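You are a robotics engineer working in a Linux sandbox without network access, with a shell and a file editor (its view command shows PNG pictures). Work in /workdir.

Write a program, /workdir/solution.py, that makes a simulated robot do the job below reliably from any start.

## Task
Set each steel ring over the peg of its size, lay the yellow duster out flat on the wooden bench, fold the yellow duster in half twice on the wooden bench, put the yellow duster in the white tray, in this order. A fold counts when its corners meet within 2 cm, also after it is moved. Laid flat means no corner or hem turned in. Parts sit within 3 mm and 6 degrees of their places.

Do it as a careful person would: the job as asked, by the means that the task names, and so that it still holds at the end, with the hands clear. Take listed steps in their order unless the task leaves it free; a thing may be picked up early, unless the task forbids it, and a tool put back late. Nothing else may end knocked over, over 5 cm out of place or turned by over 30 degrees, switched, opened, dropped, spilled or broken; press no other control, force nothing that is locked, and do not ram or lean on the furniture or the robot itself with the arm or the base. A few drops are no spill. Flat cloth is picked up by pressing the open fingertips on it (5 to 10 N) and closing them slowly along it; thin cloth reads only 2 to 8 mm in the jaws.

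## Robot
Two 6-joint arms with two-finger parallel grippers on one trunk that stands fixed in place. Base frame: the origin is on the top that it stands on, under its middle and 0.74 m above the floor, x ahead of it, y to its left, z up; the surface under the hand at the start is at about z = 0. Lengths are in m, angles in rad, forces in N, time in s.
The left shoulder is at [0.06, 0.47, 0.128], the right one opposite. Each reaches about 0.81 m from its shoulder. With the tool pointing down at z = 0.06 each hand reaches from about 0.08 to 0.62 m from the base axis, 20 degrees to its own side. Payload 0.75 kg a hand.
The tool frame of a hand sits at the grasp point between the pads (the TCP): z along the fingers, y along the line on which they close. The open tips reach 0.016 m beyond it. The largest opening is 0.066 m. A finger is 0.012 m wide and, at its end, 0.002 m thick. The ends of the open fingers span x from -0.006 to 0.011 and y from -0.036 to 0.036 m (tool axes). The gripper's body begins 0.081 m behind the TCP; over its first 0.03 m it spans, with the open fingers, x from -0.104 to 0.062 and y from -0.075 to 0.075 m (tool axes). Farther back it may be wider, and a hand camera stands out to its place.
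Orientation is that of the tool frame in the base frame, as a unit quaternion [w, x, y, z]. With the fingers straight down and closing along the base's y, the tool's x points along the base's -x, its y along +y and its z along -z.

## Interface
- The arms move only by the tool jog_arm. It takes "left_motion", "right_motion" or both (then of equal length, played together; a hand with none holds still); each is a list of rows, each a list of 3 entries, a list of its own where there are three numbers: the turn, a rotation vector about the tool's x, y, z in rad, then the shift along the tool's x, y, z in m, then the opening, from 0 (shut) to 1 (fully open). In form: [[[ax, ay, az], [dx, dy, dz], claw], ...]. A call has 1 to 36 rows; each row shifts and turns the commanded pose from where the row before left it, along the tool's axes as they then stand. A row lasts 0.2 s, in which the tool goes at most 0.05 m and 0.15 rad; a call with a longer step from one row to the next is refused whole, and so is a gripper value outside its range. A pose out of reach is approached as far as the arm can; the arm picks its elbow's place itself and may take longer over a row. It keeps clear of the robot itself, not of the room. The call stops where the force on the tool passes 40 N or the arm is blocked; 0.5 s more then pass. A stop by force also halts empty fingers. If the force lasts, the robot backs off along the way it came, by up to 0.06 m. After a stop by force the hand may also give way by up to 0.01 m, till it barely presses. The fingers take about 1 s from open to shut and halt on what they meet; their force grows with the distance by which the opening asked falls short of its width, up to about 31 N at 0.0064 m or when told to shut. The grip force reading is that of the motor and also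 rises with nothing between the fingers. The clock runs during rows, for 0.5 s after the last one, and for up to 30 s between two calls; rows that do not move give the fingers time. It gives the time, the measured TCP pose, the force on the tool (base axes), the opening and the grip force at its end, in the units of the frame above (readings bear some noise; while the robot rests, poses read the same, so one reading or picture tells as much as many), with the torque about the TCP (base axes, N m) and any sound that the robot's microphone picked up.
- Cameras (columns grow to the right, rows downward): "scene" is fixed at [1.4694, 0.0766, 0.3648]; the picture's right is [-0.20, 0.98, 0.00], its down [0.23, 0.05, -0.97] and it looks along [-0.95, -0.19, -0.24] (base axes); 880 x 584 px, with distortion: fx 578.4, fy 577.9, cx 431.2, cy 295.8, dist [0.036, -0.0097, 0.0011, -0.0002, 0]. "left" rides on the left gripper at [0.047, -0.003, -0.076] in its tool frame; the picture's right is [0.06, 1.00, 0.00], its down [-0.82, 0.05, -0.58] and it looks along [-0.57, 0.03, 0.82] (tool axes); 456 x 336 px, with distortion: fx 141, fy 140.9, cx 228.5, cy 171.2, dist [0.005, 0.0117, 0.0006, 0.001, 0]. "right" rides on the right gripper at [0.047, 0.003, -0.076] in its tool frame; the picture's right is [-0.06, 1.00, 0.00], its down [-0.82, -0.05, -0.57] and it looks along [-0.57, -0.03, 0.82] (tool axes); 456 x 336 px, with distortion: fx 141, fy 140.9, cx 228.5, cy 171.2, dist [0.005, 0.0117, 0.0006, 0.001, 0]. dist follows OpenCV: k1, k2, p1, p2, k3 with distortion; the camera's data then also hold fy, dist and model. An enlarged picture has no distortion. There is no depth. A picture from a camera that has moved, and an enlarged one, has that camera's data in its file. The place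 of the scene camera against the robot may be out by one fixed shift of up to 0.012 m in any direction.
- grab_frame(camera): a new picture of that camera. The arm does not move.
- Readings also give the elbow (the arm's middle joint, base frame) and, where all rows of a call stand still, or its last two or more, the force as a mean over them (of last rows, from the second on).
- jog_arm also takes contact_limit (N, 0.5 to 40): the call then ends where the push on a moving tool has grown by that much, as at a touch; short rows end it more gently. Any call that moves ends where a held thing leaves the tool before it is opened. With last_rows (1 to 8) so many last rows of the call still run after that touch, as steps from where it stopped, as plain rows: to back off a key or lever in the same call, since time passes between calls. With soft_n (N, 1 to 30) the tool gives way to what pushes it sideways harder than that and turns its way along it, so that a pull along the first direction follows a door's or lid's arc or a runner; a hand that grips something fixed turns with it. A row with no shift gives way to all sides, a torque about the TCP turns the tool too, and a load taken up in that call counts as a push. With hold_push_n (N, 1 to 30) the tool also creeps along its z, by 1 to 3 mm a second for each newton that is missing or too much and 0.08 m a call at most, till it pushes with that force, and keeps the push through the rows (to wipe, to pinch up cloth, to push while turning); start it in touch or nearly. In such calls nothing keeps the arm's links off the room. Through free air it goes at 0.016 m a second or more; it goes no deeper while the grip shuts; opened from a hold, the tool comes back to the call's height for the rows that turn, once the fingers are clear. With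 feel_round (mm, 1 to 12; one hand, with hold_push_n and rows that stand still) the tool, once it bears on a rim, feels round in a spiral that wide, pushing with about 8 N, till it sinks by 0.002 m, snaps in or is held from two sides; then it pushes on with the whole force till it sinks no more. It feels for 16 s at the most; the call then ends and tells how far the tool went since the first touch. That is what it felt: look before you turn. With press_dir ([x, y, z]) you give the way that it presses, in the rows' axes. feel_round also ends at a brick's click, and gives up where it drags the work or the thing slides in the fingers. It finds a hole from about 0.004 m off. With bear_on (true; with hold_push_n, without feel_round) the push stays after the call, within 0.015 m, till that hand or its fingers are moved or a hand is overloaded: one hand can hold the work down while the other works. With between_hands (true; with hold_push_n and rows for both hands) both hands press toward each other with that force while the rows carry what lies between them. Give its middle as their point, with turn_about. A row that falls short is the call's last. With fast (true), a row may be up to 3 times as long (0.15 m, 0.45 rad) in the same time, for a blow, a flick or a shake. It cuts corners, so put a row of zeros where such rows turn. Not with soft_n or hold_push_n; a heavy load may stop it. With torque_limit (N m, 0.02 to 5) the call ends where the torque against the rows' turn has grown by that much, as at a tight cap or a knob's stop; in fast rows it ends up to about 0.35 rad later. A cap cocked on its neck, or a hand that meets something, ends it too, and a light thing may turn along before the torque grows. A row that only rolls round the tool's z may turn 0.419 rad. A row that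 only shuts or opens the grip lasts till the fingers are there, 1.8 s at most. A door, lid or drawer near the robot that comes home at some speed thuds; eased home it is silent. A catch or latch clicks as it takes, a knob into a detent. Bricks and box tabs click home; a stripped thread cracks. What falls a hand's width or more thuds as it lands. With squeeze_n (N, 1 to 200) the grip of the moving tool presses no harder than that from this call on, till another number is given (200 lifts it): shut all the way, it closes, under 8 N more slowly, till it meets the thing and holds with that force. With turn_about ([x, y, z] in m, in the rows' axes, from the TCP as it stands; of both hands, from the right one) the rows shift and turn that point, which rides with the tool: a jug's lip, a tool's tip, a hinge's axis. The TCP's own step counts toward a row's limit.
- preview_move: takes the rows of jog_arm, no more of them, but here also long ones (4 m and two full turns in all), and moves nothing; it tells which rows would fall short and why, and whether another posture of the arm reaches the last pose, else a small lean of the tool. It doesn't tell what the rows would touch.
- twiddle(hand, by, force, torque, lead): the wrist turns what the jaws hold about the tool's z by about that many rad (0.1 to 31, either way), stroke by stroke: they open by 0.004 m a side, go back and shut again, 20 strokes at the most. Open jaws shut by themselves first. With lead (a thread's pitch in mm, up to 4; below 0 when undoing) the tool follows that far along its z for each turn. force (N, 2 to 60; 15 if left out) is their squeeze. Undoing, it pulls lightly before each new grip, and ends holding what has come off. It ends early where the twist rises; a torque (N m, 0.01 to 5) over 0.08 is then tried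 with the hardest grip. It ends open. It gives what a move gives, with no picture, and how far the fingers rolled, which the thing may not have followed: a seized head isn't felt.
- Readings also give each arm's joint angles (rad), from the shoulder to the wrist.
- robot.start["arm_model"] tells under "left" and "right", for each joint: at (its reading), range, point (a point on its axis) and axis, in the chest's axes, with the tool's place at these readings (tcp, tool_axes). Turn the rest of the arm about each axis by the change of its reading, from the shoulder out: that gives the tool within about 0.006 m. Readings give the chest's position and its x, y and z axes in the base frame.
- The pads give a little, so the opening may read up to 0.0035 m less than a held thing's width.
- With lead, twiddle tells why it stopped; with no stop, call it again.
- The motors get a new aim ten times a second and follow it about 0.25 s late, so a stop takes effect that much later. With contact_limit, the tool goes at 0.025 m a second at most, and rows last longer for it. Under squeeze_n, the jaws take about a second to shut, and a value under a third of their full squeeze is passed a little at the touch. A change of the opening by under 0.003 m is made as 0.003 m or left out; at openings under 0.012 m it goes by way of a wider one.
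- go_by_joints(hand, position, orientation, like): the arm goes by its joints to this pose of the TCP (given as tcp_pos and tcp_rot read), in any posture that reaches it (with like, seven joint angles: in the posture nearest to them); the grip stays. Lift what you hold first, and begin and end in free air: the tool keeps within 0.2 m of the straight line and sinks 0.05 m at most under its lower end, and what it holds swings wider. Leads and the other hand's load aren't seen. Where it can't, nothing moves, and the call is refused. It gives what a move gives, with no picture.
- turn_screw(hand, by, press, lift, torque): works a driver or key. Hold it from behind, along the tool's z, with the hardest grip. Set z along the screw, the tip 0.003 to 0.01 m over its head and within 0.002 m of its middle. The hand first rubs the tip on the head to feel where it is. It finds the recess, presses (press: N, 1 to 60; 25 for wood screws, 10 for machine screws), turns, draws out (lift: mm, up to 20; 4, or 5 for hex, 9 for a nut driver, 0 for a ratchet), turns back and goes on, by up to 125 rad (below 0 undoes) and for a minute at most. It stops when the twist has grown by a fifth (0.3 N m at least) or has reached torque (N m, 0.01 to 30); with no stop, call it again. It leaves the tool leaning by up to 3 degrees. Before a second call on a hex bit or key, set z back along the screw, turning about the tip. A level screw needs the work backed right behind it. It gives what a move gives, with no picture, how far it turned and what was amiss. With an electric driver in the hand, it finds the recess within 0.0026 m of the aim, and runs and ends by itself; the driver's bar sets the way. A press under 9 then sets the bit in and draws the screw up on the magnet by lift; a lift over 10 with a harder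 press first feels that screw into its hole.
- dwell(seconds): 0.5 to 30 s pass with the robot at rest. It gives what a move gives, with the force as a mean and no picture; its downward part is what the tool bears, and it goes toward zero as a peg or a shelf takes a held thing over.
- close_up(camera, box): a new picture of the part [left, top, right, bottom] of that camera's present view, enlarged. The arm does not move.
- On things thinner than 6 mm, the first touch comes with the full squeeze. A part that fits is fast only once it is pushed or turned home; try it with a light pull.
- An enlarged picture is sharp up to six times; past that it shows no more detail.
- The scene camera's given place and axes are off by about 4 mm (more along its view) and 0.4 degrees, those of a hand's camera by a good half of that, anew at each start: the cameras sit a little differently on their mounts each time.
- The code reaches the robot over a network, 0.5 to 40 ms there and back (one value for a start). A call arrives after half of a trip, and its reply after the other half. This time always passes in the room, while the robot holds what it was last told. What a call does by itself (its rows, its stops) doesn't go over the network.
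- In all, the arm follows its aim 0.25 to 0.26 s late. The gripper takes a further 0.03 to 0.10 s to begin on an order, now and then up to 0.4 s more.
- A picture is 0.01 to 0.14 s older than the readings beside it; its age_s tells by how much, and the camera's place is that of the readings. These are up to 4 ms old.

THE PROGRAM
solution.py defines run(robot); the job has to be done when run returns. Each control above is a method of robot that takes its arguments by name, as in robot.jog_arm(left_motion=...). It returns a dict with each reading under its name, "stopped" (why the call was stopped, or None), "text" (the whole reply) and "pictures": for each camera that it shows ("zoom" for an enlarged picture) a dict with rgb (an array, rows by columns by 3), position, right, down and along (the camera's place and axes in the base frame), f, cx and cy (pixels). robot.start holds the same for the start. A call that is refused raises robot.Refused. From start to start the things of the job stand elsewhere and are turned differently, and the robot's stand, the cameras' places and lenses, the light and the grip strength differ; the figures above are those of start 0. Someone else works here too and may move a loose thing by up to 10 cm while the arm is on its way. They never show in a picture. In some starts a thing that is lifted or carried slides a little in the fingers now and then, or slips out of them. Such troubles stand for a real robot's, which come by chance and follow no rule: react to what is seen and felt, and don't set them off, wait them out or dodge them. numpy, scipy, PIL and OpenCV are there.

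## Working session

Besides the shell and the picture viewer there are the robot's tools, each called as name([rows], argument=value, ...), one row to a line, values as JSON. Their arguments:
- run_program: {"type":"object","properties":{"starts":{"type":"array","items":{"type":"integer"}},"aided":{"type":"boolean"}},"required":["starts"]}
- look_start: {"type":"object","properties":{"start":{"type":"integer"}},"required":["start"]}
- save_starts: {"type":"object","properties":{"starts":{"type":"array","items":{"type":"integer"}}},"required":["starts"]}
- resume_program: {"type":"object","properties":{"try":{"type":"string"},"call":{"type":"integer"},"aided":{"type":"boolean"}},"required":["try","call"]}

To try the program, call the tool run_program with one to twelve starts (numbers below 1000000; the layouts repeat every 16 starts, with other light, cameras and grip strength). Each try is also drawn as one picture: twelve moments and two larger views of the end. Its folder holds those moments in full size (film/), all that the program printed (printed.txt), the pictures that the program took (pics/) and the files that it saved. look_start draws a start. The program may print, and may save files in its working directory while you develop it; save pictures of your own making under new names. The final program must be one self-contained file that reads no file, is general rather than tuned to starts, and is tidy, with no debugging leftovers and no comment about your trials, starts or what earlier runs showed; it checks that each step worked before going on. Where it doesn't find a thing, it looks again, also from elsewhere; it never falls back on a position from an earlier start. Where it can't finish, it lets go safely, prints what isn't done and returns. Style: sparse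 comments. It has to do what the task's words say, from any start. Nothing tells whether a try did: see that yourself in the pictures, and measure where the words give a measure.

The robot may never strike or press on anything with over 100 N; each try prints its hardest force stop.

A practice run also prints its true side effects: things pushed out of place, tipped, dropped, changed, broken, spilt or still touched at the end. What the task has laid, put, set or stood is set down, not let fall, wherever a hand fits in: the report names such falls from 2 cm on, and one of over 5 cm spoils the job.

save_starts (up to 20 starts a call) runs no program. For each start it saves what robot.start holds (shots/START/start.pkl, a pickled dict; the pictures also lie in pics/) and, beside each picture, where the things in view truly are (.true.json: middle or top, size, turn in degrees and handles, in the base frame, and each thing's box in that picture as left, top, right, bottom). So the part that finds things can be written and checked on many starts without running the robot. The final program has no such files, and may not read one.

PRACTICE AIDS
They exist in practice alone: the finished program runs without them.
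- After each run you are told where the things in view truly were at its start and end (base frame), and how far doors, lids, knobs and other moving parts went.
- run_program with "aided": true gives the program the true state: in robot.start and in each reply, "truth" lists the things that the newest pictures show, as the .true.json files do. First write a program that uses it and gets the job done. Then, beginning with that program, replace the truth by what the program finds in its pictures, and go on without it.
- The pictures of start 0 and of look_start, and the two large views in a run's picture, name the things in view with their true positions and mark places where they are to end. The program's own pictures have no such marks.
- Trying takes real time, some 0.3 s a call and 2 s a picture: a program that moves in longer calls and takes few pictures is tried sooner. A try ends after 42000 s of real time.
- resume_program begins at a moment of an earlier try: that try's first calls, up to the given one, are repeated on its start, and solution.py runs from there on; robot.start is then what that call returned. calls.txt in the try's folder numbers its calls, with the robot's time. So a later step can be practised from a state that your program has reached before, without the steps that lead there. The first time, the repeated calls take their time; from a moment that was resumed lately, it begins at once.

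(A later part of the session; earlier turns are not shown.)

```bash
cd /workdir; cat src/cloth.py; cat exp/m1.py; cat src/dev.py
```

```text
NEAR = 0.15
AHEAD, LEFT = level(0.0), level(np.pi / 2)
LOOKOUTS = ((0.3, 0.1), (0.55, 0.1), (0.5, 0.35), (0.4, -0.15))


def across(hand, corner, forward):
    """The yaw that closes the jaws along a corner's middle line and points most nearly forward."""
    yaws = heading(corner.inward) + np.array([0.5, -0.5]) * np.pi
    return max(yaws, key=lambda yaw: level(yaw) @ forward - 9 * (abs(wrap(yaw - hand.bearing(corner.tip))) > 2.6))


def tips_at(hand, point, yaw, tilt=0.0, roll=0.0, loose=True):
    """A pose with the lower edge of the fingertips at the point."""
    pose = hand.pose(np.array(point), yaw, tilt, (0.0, 0.0, TIP), 0.006, roll, loose)
    return moved(pose, -axes_of(pose)[:, 0] * np.clip(0.025 * pose[4], -0.005, 0.005))


def over(hand, corner, forward, depth, z=0.0, lean=0.0):
    """A pose with the fingertips that far inside a corner, leaning so that they point inward."""
    yaw = across(hand, corner, forward)
    roll = lean * np.sign(level(yaw + np.pi / 2) @ corner.inward)
    return tips_at(hand, at(corner.tip + depth * corner.inward, z), yaw, roll=roll, loose=lean > 0.3 or z > 0)


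def strain(hand, corner, forward):
    """How far the tool has to tilt to pinch a corner."""
    with suppress(Trouble):
        if norm((corner.tip - hand.shoulder)[:2]) > 0.21:
            return abs(over(hand, corner, forward, 0.01)[4])
    return np.pi


class Duster:
    """Lays the duster flat, folds it twice and puts it in the tray."""

    def __init__(self, body, lane):
        self.body, self.lane = body, lane
        self.spot = np.array([0.46, lane, 0.0])
        self.floor = {hand: 0.001 for hand in body.hands}
        self.depth = {}
        self.folds = 0
        self.failures = 0
        self.tray = None
        self.done = False

    def run(self):
        for _ in range(30):
            try:
                self.step(self.overview())
                self.failures = 0
            except Trouble as trouble:
                self.failures += 1
                pass  # PRINT
                log('TROUBLE', trouble)  # dev
                self.let_go()
            if self.done:
                return

    def step(self, sheet):
        corners, size = sheet.four(), sides(sheet.frame())
        lengths = sides(corners)
        dev_sheet(self, sheet)  # dev
        if sheet.area > V['area'] and lengths.min() > V['side'] and max(corner.flaw for corner in corners) < V['flaw']:
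            self.first_fold(corners)
        elif self.folds == 1 and size[0] < 0.19 and size[1] < 0.33 and sheet.area > 0.42:
            self.second_fold(corners)
        elif self.folds == 2 and size.max() < 0.2 and sheet.area > 0.2:
            if self.in_tray(sheet.outline, 0.005).all():
                self.done = True
            else:
                self.stow(corners)
        else:
            self.folds = 0
            self.spread(sheet)

    def look(self, spot, distance):
        hand = self.body.left
        pose = hand.pose(spot, -np.pi / 2, 0.0, eye(distance, 0.13), loose=True)
        if self.body.right.grip:
            self.body.alone(hand, pose, 0.1, grip=JAW, hold=1)
        else:
            self.body.travel({hand: pose}, 0.1, grip=JAW, hold=1)
        return self.body.picture(hand, spot, 0.75 / distance)

    def overview(self):
        DEV['tag'] = f'over{self.folds}'  # dev
        for spot in (self.spot, *(at(place, 0.0) for place in LOOKOUTS)):
            with suppress(Trouble):
                for distance in ((0.5, 0.44, 0.32)[self.folds], 0.5, 0.53):
                    sheet = Sheet(self.look(spot, distance), spot, 0.3, 0.002 + 0.002 * self.folds)
                    spot = self.spot = sheet.middle
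                    if sheet.whole:
                        break
                return sheet
        raise Trouble("the duster is not to be seen")

    def follow(self, legs, **options):
        """Moves the hands that hold the duster along a list of {hand: pose}."""
        if not self.body.move({hand: [leg[hand] for leg in legs] for hand in legs[0]}, **options):
            raise Trouble("the duster slipped or an arm was held up")

    def let_go(self):
        body = self.body
        holding = [hand for hand in body.hands if hand.grip < 0.1]
        if holding:
            middle = np.mean([hand.tips for hand in holding], 0)
            shift = at(np.clip(middle[:2] - [0.7 * middle[2], 0], [0.2, self.lane - 0.1], [0.42, self.lane + 0.15]) - middle[:2], 0.0)
            with suppress(Trouble):
                self.follow([{hand: tips_at(hand, at(hand.tips + shift, 0.04), hand.aim[3]) for hand in holding}])
            body.move({hand: hand.aim for hand in holding}, grip=0.03)
            self.spot = at(middle + shift, 0.0) + 0.08 * AHEAD
        for hand in body.hands:
            body.rise(hand, 0.08)
        if body.right.aim[1] > -0.3:
            with suppress(Trouble):
                body.travel({body.right: body.right.rest}, grip=JAW)

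    def take(self, corners, forward, opening=0.033, layers=1, aside=0.0):
        """Looks closely at {hand: corner} and pinches each, or the place that far along its edge."""
        body, seen = self.body, dict(corners)
        for attempt in range(3):
            places = {hand: corner.beside(forward[hand], aside) for hand, corner in corners.items()}
            centres = {hand: (place.tip + corners[hand].tip) / 2 + 0.015 * place.inward for hand, place in places.items()}
            body.travel({hand: hand.pose(centres[hand], across(hand, place, forward[hand]), spot=eye(0.19 + aside, 0.17), loose=True)
                         for hand, place in places.items()}, grip=JAW, hold=1)
            for hand, corner in corners.items():
                DEV['tag'] = f"take {DEV['step']}"  # dev
                close = Sheet(body.picture(hand, centres[hand], 2.2), corner.tip, 0.1, 0.0015 * layers).near(corner.tip, 0.045)
                if close is None:
                    raise Trouble("a corner of the duster is not where it was")
                dev_tip(hand, corner, close)  # dev
                seen[hand] = Corner(close.tip, corner.edges if layers > 1 else close.edges)
            self.pinch({hand: seen[hand].beside(forward[hand], aside) for hand in corners}, forward, opening, layers, 6.5 + 2 * attempt)
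            corners = {hand: seen[hand] for hand in corners if hand.width < 0.0008}
            if not corners:
                return seen
            opening += 0.005
        raise Trouble("the duster cannot be pinched there")

    def press(self, poses, opening, layers, push):
        """Sets the open fingertips down at {hand: pose} until they push that hard."""
        body = self.body
        body.ease({hand: moved(pose, (0.008 + 0.003 * layers) * UP) for hand, pose in poses.items()}, 0.003, grip=opening)
        body.move({hand: moved(hand.aim, (pose[2] + 0.001 * layers + self.floor[hand] - hand.now[2]) * UP)
                   for hand, pose in poses.items()}, speed=0.04)
        for _ in range(6):
            light = [hand for hand in poses if hand.force[2] < push]
            if light:
                body.move({hand: moved(hand.aim, -(push + 2.5 - max(2.0, hand.force[2])) / 2500 * UP) for hand in light})
        DEV['info'] = {hand: f'off {((hand.now - pose)[:3] * 1000).round(1)} F {hand.force[2]}' for hand, pose in poses.items()}  # dev

    def shut(self, shifts, opening):
        """Shuts the jaws slowly while each hand of {hand: shift} goes that way."""
        shares = np.r_[np.linspace(0, 1, int(opening / 0.006) + 2)[1:], 1, 1]
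        if not self.body.play({hand: [(moved(hand.aim, shift * share), (1 - share) * opening / JAW) for share in shares]
                               for hand, shift in shifts.items()}):
            self.body.move({hand: hand.aim for hand in shifts}, grip=0.0)

    def pinch(self, corners, forward, opening, layers, push):
        """Presses one finger on the duster and one on the bench beside it, shuts them and lifts."""
        gap = 0.004 + 0.0005 * (layers - 1)
        poses = {hand: over(hand, corner, forward[hand], opening / 2 - gap, lean=0.04 + (layers - 1) * 0.0016 / opening)
                 for hand, corner in corners.items()}
        self.press(poses, opening, layers, push)
        for hand, pose in poses.items():
            self.depth[hand] = 0.65 * opening
            if layers == 1:
                self.floor[hand] = np.clip(hand.now[2] - pose[2] - 0.0008, self.floor[hand] - 0.006, self.floor[hand] + 0.002)
        self.shut({hand: corner.inward * opening * (V['share'] - 0.5) for hand, corner in corners.items()}, opening)
        self.body.move({hand: [moved(hand.aim, 0.016 * UP + 0.004 * corner.inward), moved(hand.aim, 0.05 * UP + 0.025 * corner.inward)]
                        for hand, corner in corners.items()}, speed=0.1)
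        for hand in poses: dev_pinch(self.body, hand, opening, DEV['info'][hand])  # dev

    def gather(self, hand, point, yaw, opening=JAW, push=8.0):
        """Pinches up all that lies under the open fingers."""
        pose = tips_at(hand, point, yaw, loose=False)
        self.body.alone(hand, moved(pose, 0.06 * UP), 0.1)
        self.press({hand: pose}, opening, 4, push)
        self.shut({hand: np.zeros(3)}, opening)
        self.body.shift(hand, 0.06 * UP, speed=0.08)
        dev_pinch(self.body, hand, opening, DEV['info'][hand])  # dev
        if hand.width < 0.0008:
            raise Trouble("the duster cannot be pinched there")

    def set_down(self, corners, forward, z):
        """Brings the held tips low over {hand: corner}, lets them unbend and strokes them outward."""
        body = self.body
        lift, lean, end = V['release']
        poses = {hand: over(hand, corner, forward[hand], self.depth[hand] + (0.55 - 0.5 * lean) * lift, z + lift + self.floor[hand], lean)
                 for hand, corner in corners.items()}
        self.follow([{hand: moved(pose, 0.012 * UP) for hand, pose in poses.items()}], speed=0.12)
        self.follow([{hand: moved(pose, (hand.aim - hand.now)[:3]) for hand, pose in poses.items()}], speed=0.08)
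        dev_down(body, poses)  # dev
        body.move({hand: hand.aim for hand in poses}, grip=0.0125 + max(hand.width for hand in poses))
        body.move({hand: [moved(hand.aim, z * UP - run * corner.inward) for run, z in ((0.02, end - lift), (0.04, end - lift), (0.04, 0.04))]
                   for hand, corner in corners.items()}, speed=0.08)

    def spread(self, sheet):
        left, right = self.body.hands
        pairs = []
        for ours, theirs in permutations(sheet.corners, 2):
            hem, length = unit(ours.tip - theirs.tip), norm(ours.tip - theirs.tip)
            facing = min((theirs.edges @ hem).max(), (ours.edges @ -hem).max())
            if 0.24 < length < 0.31 and hem[1] > -0.1 and facing > 0.9 and max(ours.flaw, theirs.flaw) < 3.6:
                cost = ours.flaw + theirs.flaw + 100 * max(0.0, SIDE - 0.005 - length) + 2 * (1 - hem[1]) - 1.5 * (ours.tip + theirs.tip)[0]
                if max(strain(left, ours, -hem), strain(right, theirs, hem)) < 0.6:
                    pairs.append((cost, ours, theirs, hem))
        if pairs and self.failures < 2:
            _, ours, theirs, hem = min(pairs, key=lambda pair: pair[0])
            DEV['step'] = 'pair'  # dev
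            seen = self.take({left: ours, right: theirs}, {left: -hem, right: hem})
            self.lay_out(norm(seen[left].tip - seen[right].tip))
        else:
            self.open_up(sheet)

    def open_up(self, sheet):
        """Gets two neighbouring corners into the hands, from any heap."""
        body, (left, right) = self.body, self.body.hands
        toward = level(left.bearing(sheet.middle))
        corners = [corner for corner in sheet.corners if strain(left, corner, toward) < 0.5 and corner.flaw < 9]
        if not corners or self.failures % 3 == 2 or self.in_tray(sheet.outline, 0.03).any():
            point = sheet.deepest()
            hand = min(body.hands, key=lambda hand: abs(norm(hand.shoulder - point) - 0.35))
            DEV['step'] = 'middle'  # dev
            self.gather(hand, point, hand.bearing(point), 0.055)
            if self.in_tray(sheet.outline, 0.03).any():
                self.follow([{hand: tips_at(hand, at(point, 0.33), hand.aim[3])}])
            self.trail(hand)
            self.let_go()
            return
        corner = min(corners, key=lambda corner: corner.flaw + (30 if sheet.area < 0.36 else 8) * norm(corner.tip - left.shoulder))
        DEV['step'] = 'first'  # dev
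        aside = corner.flaw < 4 and sheet.area > 0.36 and not self.failures
        self.take({left: corner}, {left: toward}, *((0.045, 1, 0.055) if aside else (0.036, 1)))
        self.trail(left)

        DEV['step'], DEV['tag'] = 'trail', 'trail'  # dev
        spot = at(left.tips, 0.0) - 0.33 * LEFT
        body.travel({right: right.pose(spot, np.pi / 2, 0.0, eye(0.33, 0.1), loose=True)}, grip=JAW)
        sheet = Sheet(body.picture(right, spot, 2.0), spot, 0.2)
        dev_cloth('trail')  # dev
        corner = min(sheet.corners, key=lambda corner: corner.flaw - 70 * norm(corner.tip - left.tips), default=None)
        if corner is None:
            raise Trouble("no corner trails")
        corner = self.take({right: corner}, {right: level(0.5)})[right]
        width = min(0.375, norm(corner.tip - left.tips) - 0.012)
        yaw = np.clip(right.aim[3], -0.3, 0.8)
        self.drape(width, min(0.26, SIDE ** 2 / (width + 0.03) - 0.011), {left: (-1.2, -1.57), right: (yaw, yaw)})
        body.move({left: left.aim}, grip=0.03)

        DEV['step'], DEV['tag'] = 'apex', 'apex'  # dev
        spot = np.array([0.3, self.lane, 0.0])
        sheet = Sheet(self.look(spot, 0.42), spot, 0.25)
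        dev_cloth('apex')  # dev
        held = at(right.tips, 0.0)
        corners = [corner for corner in sheet.corners if 0.19 < norm(corner.tip - held) < 0.3 and corner.tip[0] > NEAR + 0.09]
        corner = min(corners, key=lambda corner: corner.flaw - 30 * corner.tip[0], default=None)
        if corner is None:
            raise Trouble("no second corner shows")
        corner = self.take({left: corner}, {left: unit(held - corner.tip)})[left]
        self.lay_out(norm(corner.tip - held) + 0.018)

    def trail(self, hand):
        """Lets the duster hang from one hand and draws it out on the bench, so that a corner trails."""
        yaw = -hand.sign * np.pi / 2
        start = hand.tips
        path = [((start[0] + 0.27) / 2, start[1], 0.2, 0.3), (0.27, -0.12 * hand.sign, 0.43, 0.9), (0.26, -0.13 * hand.sign, 0.4, 0.9),
                (0.25, 0.02 * hand.sign, 0.34, 0.7), (0.25, 0.2 * hand.sign, 0.19, 0.5), (0.25, 0.38 * hand.sign, 0.04, 0.4)]
        if hand is self.body.right:
            path = path[:3] + [(0.25, -0.05, 0.2, 0.5), (0.25, -0.2, 0.04, 0.3)]
        self.follow([{hand: tips_at(hand, point[:3], yaw, point[3])} for point in path], speed=0.2)

    def drape(self, width, length, yaws):
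        """Hangs the duster between the hands and draws it down on the bench toward the robot."""
        def both(x, z, share, tilt):
            return {hand: tips_at(hand, (x, self.lane + hand.sign * width / 2, z), np.interp(share, (0, 1), yaws[hand]),
                                  tilt * abs(np.sin(yaws[hand][0]))) for hand in yaws}

        knee = NEAR + length - 0.047
        middle = np.mean([hand.tips[0] for hand in yaws])
        self.follow([both((middle + 0.35) / 2, 0.16, 0, 0.3), both(knee + 0.03, length + 0.06, 0, 0.7),
                     both(knee + V['run'] - 0.01, length + 0.055, 0, 0.9)], hold=1)
        dev_hang(self.body)  # dev
        self.follow([both(knee + V['run'], length + 0.024, 0, 0.9), both(knee, length - 0.037, 0.15, 0.7),
                     both((knee + NEAR) / 2 + 0.01, length / 2, 0.55, 0.4), both(NEAR + 0.025, 0.035, 1, 0.1)], speed=V['speed'])

    def lay_out(self, hem):
        """Lays the duster out from two corners that were seen that far apart."""
        left, right = self.body.hands
        inset = sum(self.depth.values()) / np.sqrt(2)
        width = min(SIDE - 0.002, hem + 0.015) - inset
        self.drape(width, SIDE - 0.007, {left: (-1.15, -2.3), right: (1.15, 2.3)})
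        corners = {hand: Corner((NEAR, self.lane + hand.sign * (width + inset) / 2), [AHEAD, -hand.sign * LEFT]) for hand in (left, right)}
        self.set_down(corners, {left: -LEFT, right: LEFT}, 0.0)
        self.spot = np.array([NEAR + SIDE / 2, self.lane, 0.0])
        DEV['lays'] += 1; V.update(dict(area=0.9, side=0.255, flaw=5.5) if DEV['lays'] >= 3 else {})  # dev

    def first_fold(self, corners):
        left, right = self.body.hands
        hem = unit(corners[2].tip - corners[1].tip)
        self.folds = 0
        DEV['step'] = 'fold1'  # dev
        self.fold({left: corners[2], right: corners[1]}, {left: corners[3], right: corners[0]}, {left: -hem, right: hem}, 0.033, 0.0)
        self.spot = np.average([corner.tip for corner in corners], 0, [3, 1, 1, 3])

    def second_fold(self, corners):
        hand = self.body.left
        DEV['step'] = 'fold2'  # dev
        self.fold({hand: corners[3]}, {hand: corners[0]}, {hand: unit(corners[2].tip - corners[3].tip)}, V['second'], V['aside'])
        self.spot = np.average([corner.tip for corner in corners], 0, [3, 3, 1, 1])

    def fold(self, corners, targets, forward, opening, aside):
        """Takes {hand: corner} over to {hand: target}, which it keeps in sight."""
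        layers = 2 ** self.folds
        self.take(corners, forward, opening, layers, aside)
        starts = {hand: (hand.tips, hand.aim[3]) for hand in corners}

        def arc(share, z):
            poses = {}
            for hand, (start, yaw) in starts.items():
                end = targets[hand].beside(forward[hand], aside)
                point = start + (end.tip + self.depth[hand] * end.inward - start) * share
                poses[hand] = tips_at(hand, at(point, z), yaw + wrap(across(hand, end, forward[hand]) - yaw) * share)
            return poses

        for legs in (((0.2, 0.112), (0.43, 0.135), (0.64, 0.115)), ((0.82, 0.075), (0.92, 0.052))):
            self.follow([arc(*leg) for leg in legs], speed=0.14, hold=1)
            for hand, target in targets.items():
                DEV['tag'] = f"mid {DEV['step']}"  # dev
                with suppress(Trouble):
                    seen = Sheet(self.body.picture(hand, target.tip, 2.0), target.tip, 0.08, 0.0015 * layers).near(target.tip, 0.04)
                    dev_tip(hand, target, seen)  # dev
                    if seen and seen.flaw < 6 and seen.inward @ target.inward > 0.8:
                        targets[hand] = Corner(seen.tip, target.edges)
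        self.set_down({hand: target.beside(forward[hand], aside) for hand, target in targets.items()}, forward, 0.002 * layers)
        self.folds += 1

    def in_tray(self, points, margin):
        if self.tray is None:
            return np.zeros(len(points), bool)
        return abs((points - self.tray[:3]) @ turn(self.tray[3] * UP)).max(1) < TRAY + margin

    def see_tray(self):
        DEV['tag'] = 'tray'  # dev
        for place in ((0.55, self.lane + 0.25), (0.45, 0.42), (0.55, 0.1)):
            spot = at(place, 0.0)
            self.tray = find_tray(self.look(spot, 0.42), spot, 0.3)
            if self.tray is not None:
                return
        raise Trouble("the tray is not to be seen")

    def stow(self, corners):
        """Tows the packet by the side where its folds nest along the bench and over the tray's rim."""
        hand, forward = self.body.left, unit(corners[2].tip - corners[3].tip)
        self.see_tray()
        DEV['step'] = 'stow'  # dev
        self.take({hand: corners[3]}, {hand: forward}, V['stow'], 4, SIDE / 4)
        way = level(self.tray[3] + np.pi / 2 * np.round((hand.bearing(self.tray) - self.tray[3]) / (np.pi / 2)))
        path = [hand.tips] + [at(self.tray[:3] + run * way, z + self.floor[hand])
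                              for run, z in ((-0.33, 0.035), (-0.22, 0.04), (-0.15, 0.065), (-0.08, 0.065), (0.035, 0.04))]
        tail, legs = at(hand.tips, 0.0) - 0.08 * np.cross(UP, forward), []
        for first, last in zip(path, path[1:]):
            for point in np.linspace(first, last, int(norm(last - first) / 0.02) + 2)[1:]:
                tail = at(point, 0.0) + 0.08 * unit(tail - at(point, 0.0))
                legs.append({hand: tips_at(hand, point, heading(point - tail) - np.pi / 2)})
        self.follow(legs, speed=0.11)
        release, V['release'] = V['release'], (0.02, 0.0, 0.018)  # dev
        self.set_down({hand: Corner(self.tray[:3] + (SIDE / 4 + 0.008) * way, [-way, -way])}, {hand: np.cross(way, UP)}, 0.007)
        V['release'] = release  # dev
        self.spot = self.tray[:3]


ORDER = [48, 51, 53, 54, 56, 57, 58, 59, 60, 61, 62, 63]
def variant(i):
    V.update(area=0.95, side=0.272, flaw=4.2, share=1.0, release=((0.012, 0, 0.012), (0.02, 0.5, 0.016), (0.028, 0, 0.016), (0.02, 0, 0.008))[i % 4], aside=0.07,
             run=0.18, speed=0.15, second=(0.042, 0.048)[i // 4 % 2], stow=0.042); DEV['lays'] = 0; log('V', V)
def run(robot):
    body = Body(robot); DEV['truth'] = robot.start.get('truth'); DEV['limit'] = 115 * 60; i = ORDER.index(START) if START in ORDER else 0
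    rings = Rings(body)
    try:
        try: rings.run()
        except Exception: log(traceback.format_exc()); print(traceback.format_exc()[-150:])
        log('SEATED', rings.seated, DEV['t'], 'OFF', None if dev_peg(30) is None else rings.stand.place[:3] - dev_peg(30))
        duster = Duster(body, rings.stand.place[1] + 0.385)
        for cycle in range(4):
            variant(i + 5 * cycle); duster.done = False; duster.folds = 0
            duster.run(); log('DONE', duster.done, DEV['t'])
            if time.time() - _T0 > 90 * 60 or DEV.get('once'): break
    except SystemExit: pass
    except Exception: log(traceback.format_exc()); print(traceback.format_exc()[-150:])
import os, time, pickle, traceback
_LOG = open('log.txt', 'w', buffering=1)
_T0 = time.time()
DEV = {'truth': None, 'pics': 0, 't': 0, 'tag': '', 'n': 0}
START = int(os.getcwd().split('start')[-1].split('_')[0])
NAMES = {'eight': 8, 'twelve': 12, 'sixteen': 16, 'twenty': 20, 'twenty-four': 24, 'thirty': 30}
def log(*a):
    with np.printoptions(precision=4, suppress=True, linewidth=220):
        print(*a, file=_LOG)
def dev_note(body, r, rows=None, options=None):
    dev_merge(r); dt = r['time'] - DEV['t']; DEV['t'] = r['time']; DEV['n'] += 1
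    DEV['read'] = {k: v for k, v in r.items() if k not in ('pictures', 'truth', 'text')}
    if time.time() - _T0 > DEV.get('limit', 1e9): raise SystemExit
    extra = [l[:200] for l in r['text'].split('\n') if not l.startswith(('left_', 'right_', 'chest', 'time', 'left joints allow', 'right joints allow', 'stops so far', 'truth'))]
    s = f"  [{time.time()-_T0:.0f}s t={r['time']:.1f} #{DEV['n']}]"
    for h in body.hands:
        if rows is None or h.side + '_motion' in rows:
            a = h.aim; e = (h.now - a) * 1000
            s += f" {h.side[0].upper()} {np.round(a,3).tolist()} e {np.round(e[:3],1).tolist()}{np.round(e[3:]).astype(int).tolist()} F {h.force.tolist()} w {h.width*1000:.1f}"
    log(s, *extra)
    with open('moves.pkl', 'ab') as f:
        pickle.dump(dict(r={k: v for k, v in r.items() if k not in ('pictures', 'truth')}, sent={h.side: h.sent for h in body.hands}, rows=rows, options=options), f)
def dev_truth(name):
    T = [t for t in (DEV['truth'] or []) if name in t['name']]
    return T[0] if T else None
def dev_ring(bore):
    T = [t for t in (DEV['truth'] or []) if 'setting ring' in t['name'] and NAMES[t['name'].split()[0]] == bore]
    return T[0] if T else None
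def dev_peg(bore):
    T = dev_truth('ring stand')
    return None if T is None else at(T['centre'], PEG_TOP) + [PEG_PLACE[bore] - 0.12, 0, 0]
def dev_cloth(tag=''):
    T = dev_truth('yellow duster')
    if T is None: return None
    c = np.array(T['own_corners'])
    log('DUSTER', tag, 'open', T['lies_open'], 'top', T['top_z'], 'own', T['own_corners'], 'sides', np.linalg.norm(c-np.roll(c,-1,0),axis=1).round(3), 'diag', np.linalg.norm(c[:2]-c[2:],axis=1).round(3))
    return T
def dev_pic(reply, name, box, body):
    p = list(reply['pictures'].values())[0]
    dev_merge(reply); DEV['n'] += 1
    e = dict(cam=name, box=box, tag=DEV['tag'], pic=dict(p, rgb=None), truth=reply.get('truth'), t=DEV['t'], n=DEV['pics'],
             read=DEV.get('read'), png=cv2.imencode('.png', p['rgb'])[1].tobytes())
    if name != 'scene': e['errors'] = getattr(body, name).errors.copy()
    with open('log.pkl', 'ab') as f: pickle.dump(e, f)
    log('  pic', DEV['pics'], name, DEV['tag']); DEV['pics'] += 1
def dev_merge(r):
    DEV['truth'] = list({t['name']: t for t in (DEV['truth'] or []) + (r.get('truth') or [])}.values())
def dev_marks(R):
    log('MARKS stand', R.stand.place if R.stand else None, {b: (((m.place[:3] - dev_ring(b)['centre'] - [0, 0, .007]) * 1000).round().tolist() if dev_ring(b) else m.place[:3].round(3).tolist()) for b, m in R.loose.items()})
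    for h in R.body.hands: log('   errors', h.side, (h.errors * 1000).round(1))
def dev_grasp(hand, ring, pose):
    T = dev_ring(ring.bore)
    log('GRASP', hand.side, ring.bore, ring.middle, 'tilt', round(np.degrees(ring.tilt)), 'swing', round(np.degrees(pose[3] - hand.bearing(pose))), 'tool', round(np.degrees(pose[4])), *([] if not T else ['err', ((ring.middle - T['centre']) * 1000).round(1), T['tilt']]))
def dev_held(hand, held, ring, peg):
    T = dev_ring(ring.bore); P = dev_peg(ring.bore); seen = Held(hand, ring)
    log('HELD', ring.bore, 'score', round(ring.score, 2), 'was', (held.middle * 1000).round(1), round(np.degrees(held.tilt), 1), 'seen', (seen.middle * 1000).round(1), round(np.degrees(seen.tilt), 1), 'lean', np.degrees(ring.lean).round(1),
        *([] if not T or P is None else ['relerr', ((ring.middle - peg - T['centre'] + P) * 1000).round(1), 'ringz', round((ring.middle[2] - T['centre'][2]) * 1000, 1), 'tilt', T['tilt']]))
def dev_over(R, hand, held, peg):
    T = dev_ring(held.bore); P = dev_peg(held.bore)
    if T and P is not None: log('OVER', held.bore, ((T['centre'] - P) * 1000).round(1), T['tilt'])
def dev_placed(view, ring, peg):
    T = dev_ring(ring.bore); P = dev_peg(ring.bore)
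    log('PLACED', ring.bore, 'score', round(ring.score, 2), 'off', ((view.ground(view.project(ring.top), SEAT + THICK) - peg) * 1000).round(1)[:2], 'z', round(ring.top[2] * 1000, 1), 'tilt', round(np.degrees(ring.tilt), 1), *([] if not T or P is None else ['true', ((T['centre'] - P) * 1000).round(1), T['tilt']]))
def dev_scene(body, P, zoom, tag):
    ref = body.robot.start['pictures']['scene']; q = (np.array(P) - ref['position']) @ np.array([ref['right'], ref['down'], ref['along']]).T
    size = np.array(ref['rgb'].shape[1::-1]); c = np.clip(ref['f'] * q[:2] / q[2] + [ref['cx'], ref['cy']] - size / zoom / 2, 0, size - size / zoom)
    box = np.r_[c, c + size / zoom].astype(int).tolist(); DEV['tag'] = tag
    dev_pic(body.robot.close_up(camera='scene', box=box), 'scene', box, body)
DEV.update(step='', lays=0)
V = dict(area=0.95, side=0.275, flaw=4.0, share=1.0, release=(0.02, 0.5, 0.016), run=0.2, speed=0.18, aside=0.04, stow=0.045)
def dev_cloth(tag=''):
    T = dev_truth('yellow duster')
    if T is None: return None
    c = np.array(T['own_corners'])
    log('DUSTER', tag, 'open', T['lies_open'], 'top', T['top_z'], 'own', (c * 1000).round().astype(int).tolist(), 'sides', (np.linalg.norm(c-np.roll(c,-1,0),axis=1) * 1000).round().astype(int), 'diag', (np.linalg.norm(c[:2]-c[2:],axis=1) * 1000).round().astype(int))
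    return T
def dev_sheet(D, sheet):
    c = sheet.four()
    log('SHEET', f"t={DEV['t']:.0f} folds", D.folds, 'area %.3f' % sheet.area, sheet.whole, 'box', (sides(sheet.frame())[:2] * 1000).round(), 'sides', (sides(c) * 1000).round(), 'flaws', [round(float(k.flaw), 1) for k in c], 'all', [(int(k.tip[0] * 1000), int(k.tip[1] * 1000), round(float(k.flaw), 1)) for k in sheet.corners])
    dev_cloth('sheet')
    if D.folds or sheet.area > 0.9:
        for k in ((0, 1, 2, 3), (0, 3), (0, 1, 2, 3) if D.in_tray(sheet.outline, 0.03).any() else (0,))[D.folds]:
            DEV['tag'] = f'zoom{D.folds} {k}'; D.body.picture(D.body.left, c[k].tip + 0.015 * c[k].inward, 6.0)
        dev_scene(D.body, sheet.middle, 2.6 + D.folds, f'state{D.folds}')
def dev_tip(hand, guess, seen):
    log('TIP', DEV['tag'], hand.side, (guess.tip[:2] * 1000).round(), *([None] if seen is None else ['moved', ((seen.tip - guess.tip)[:2] * 1000).round(), 'in', round(np.degrees(heading(seen.inward))), 'flaw', round(seen.flaw, 1), seen.parts.round(1)]))
def dev_pinch(body, hand, opening, info):
    DEV['tag'] = 'up ' + DEV['step']; body.picture(hand, hand.tips - 0.03 * UP, 2.2)
    log('PINCH', DEV['step'], hand.side, round(opening * 1000), info, 'w', round(hand.width * 1000, 1), 'OK' if hand.width > 0.0008 else 'FAIL')
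    T = dev_truth('yellow duster')
    if T: log('   corners from tips', ((np.array(T['own_corners']) - hand.tips) * 1000).round().astype(int).tolist())
def dev_down(body, poses):
    for h, p in poses.items(): log('DOWN', DEV['step'], h.side, ((h.now - p)[:3] * 1000).round(1), h.force, 'w', round(h.width * 1000, 1))
    dev_scene(body, np.mean([h.tips for h in poses], 0) + [0.05, 0, 0], 3, 'down ' + DEV['step']); dev_cloth('down ' + DEV['step'])
def dev_hang(body):
    tag = DEV['tag']; dev_scene(body, np.mean([h.tips for h in body.hands if h.grip < 0.1], 0) - 0.13 * UP, 2.2, 'hang ' + DEV['step']); dev_cloth('hang ' + DEV['step']); DEV['tag'] = tag
```

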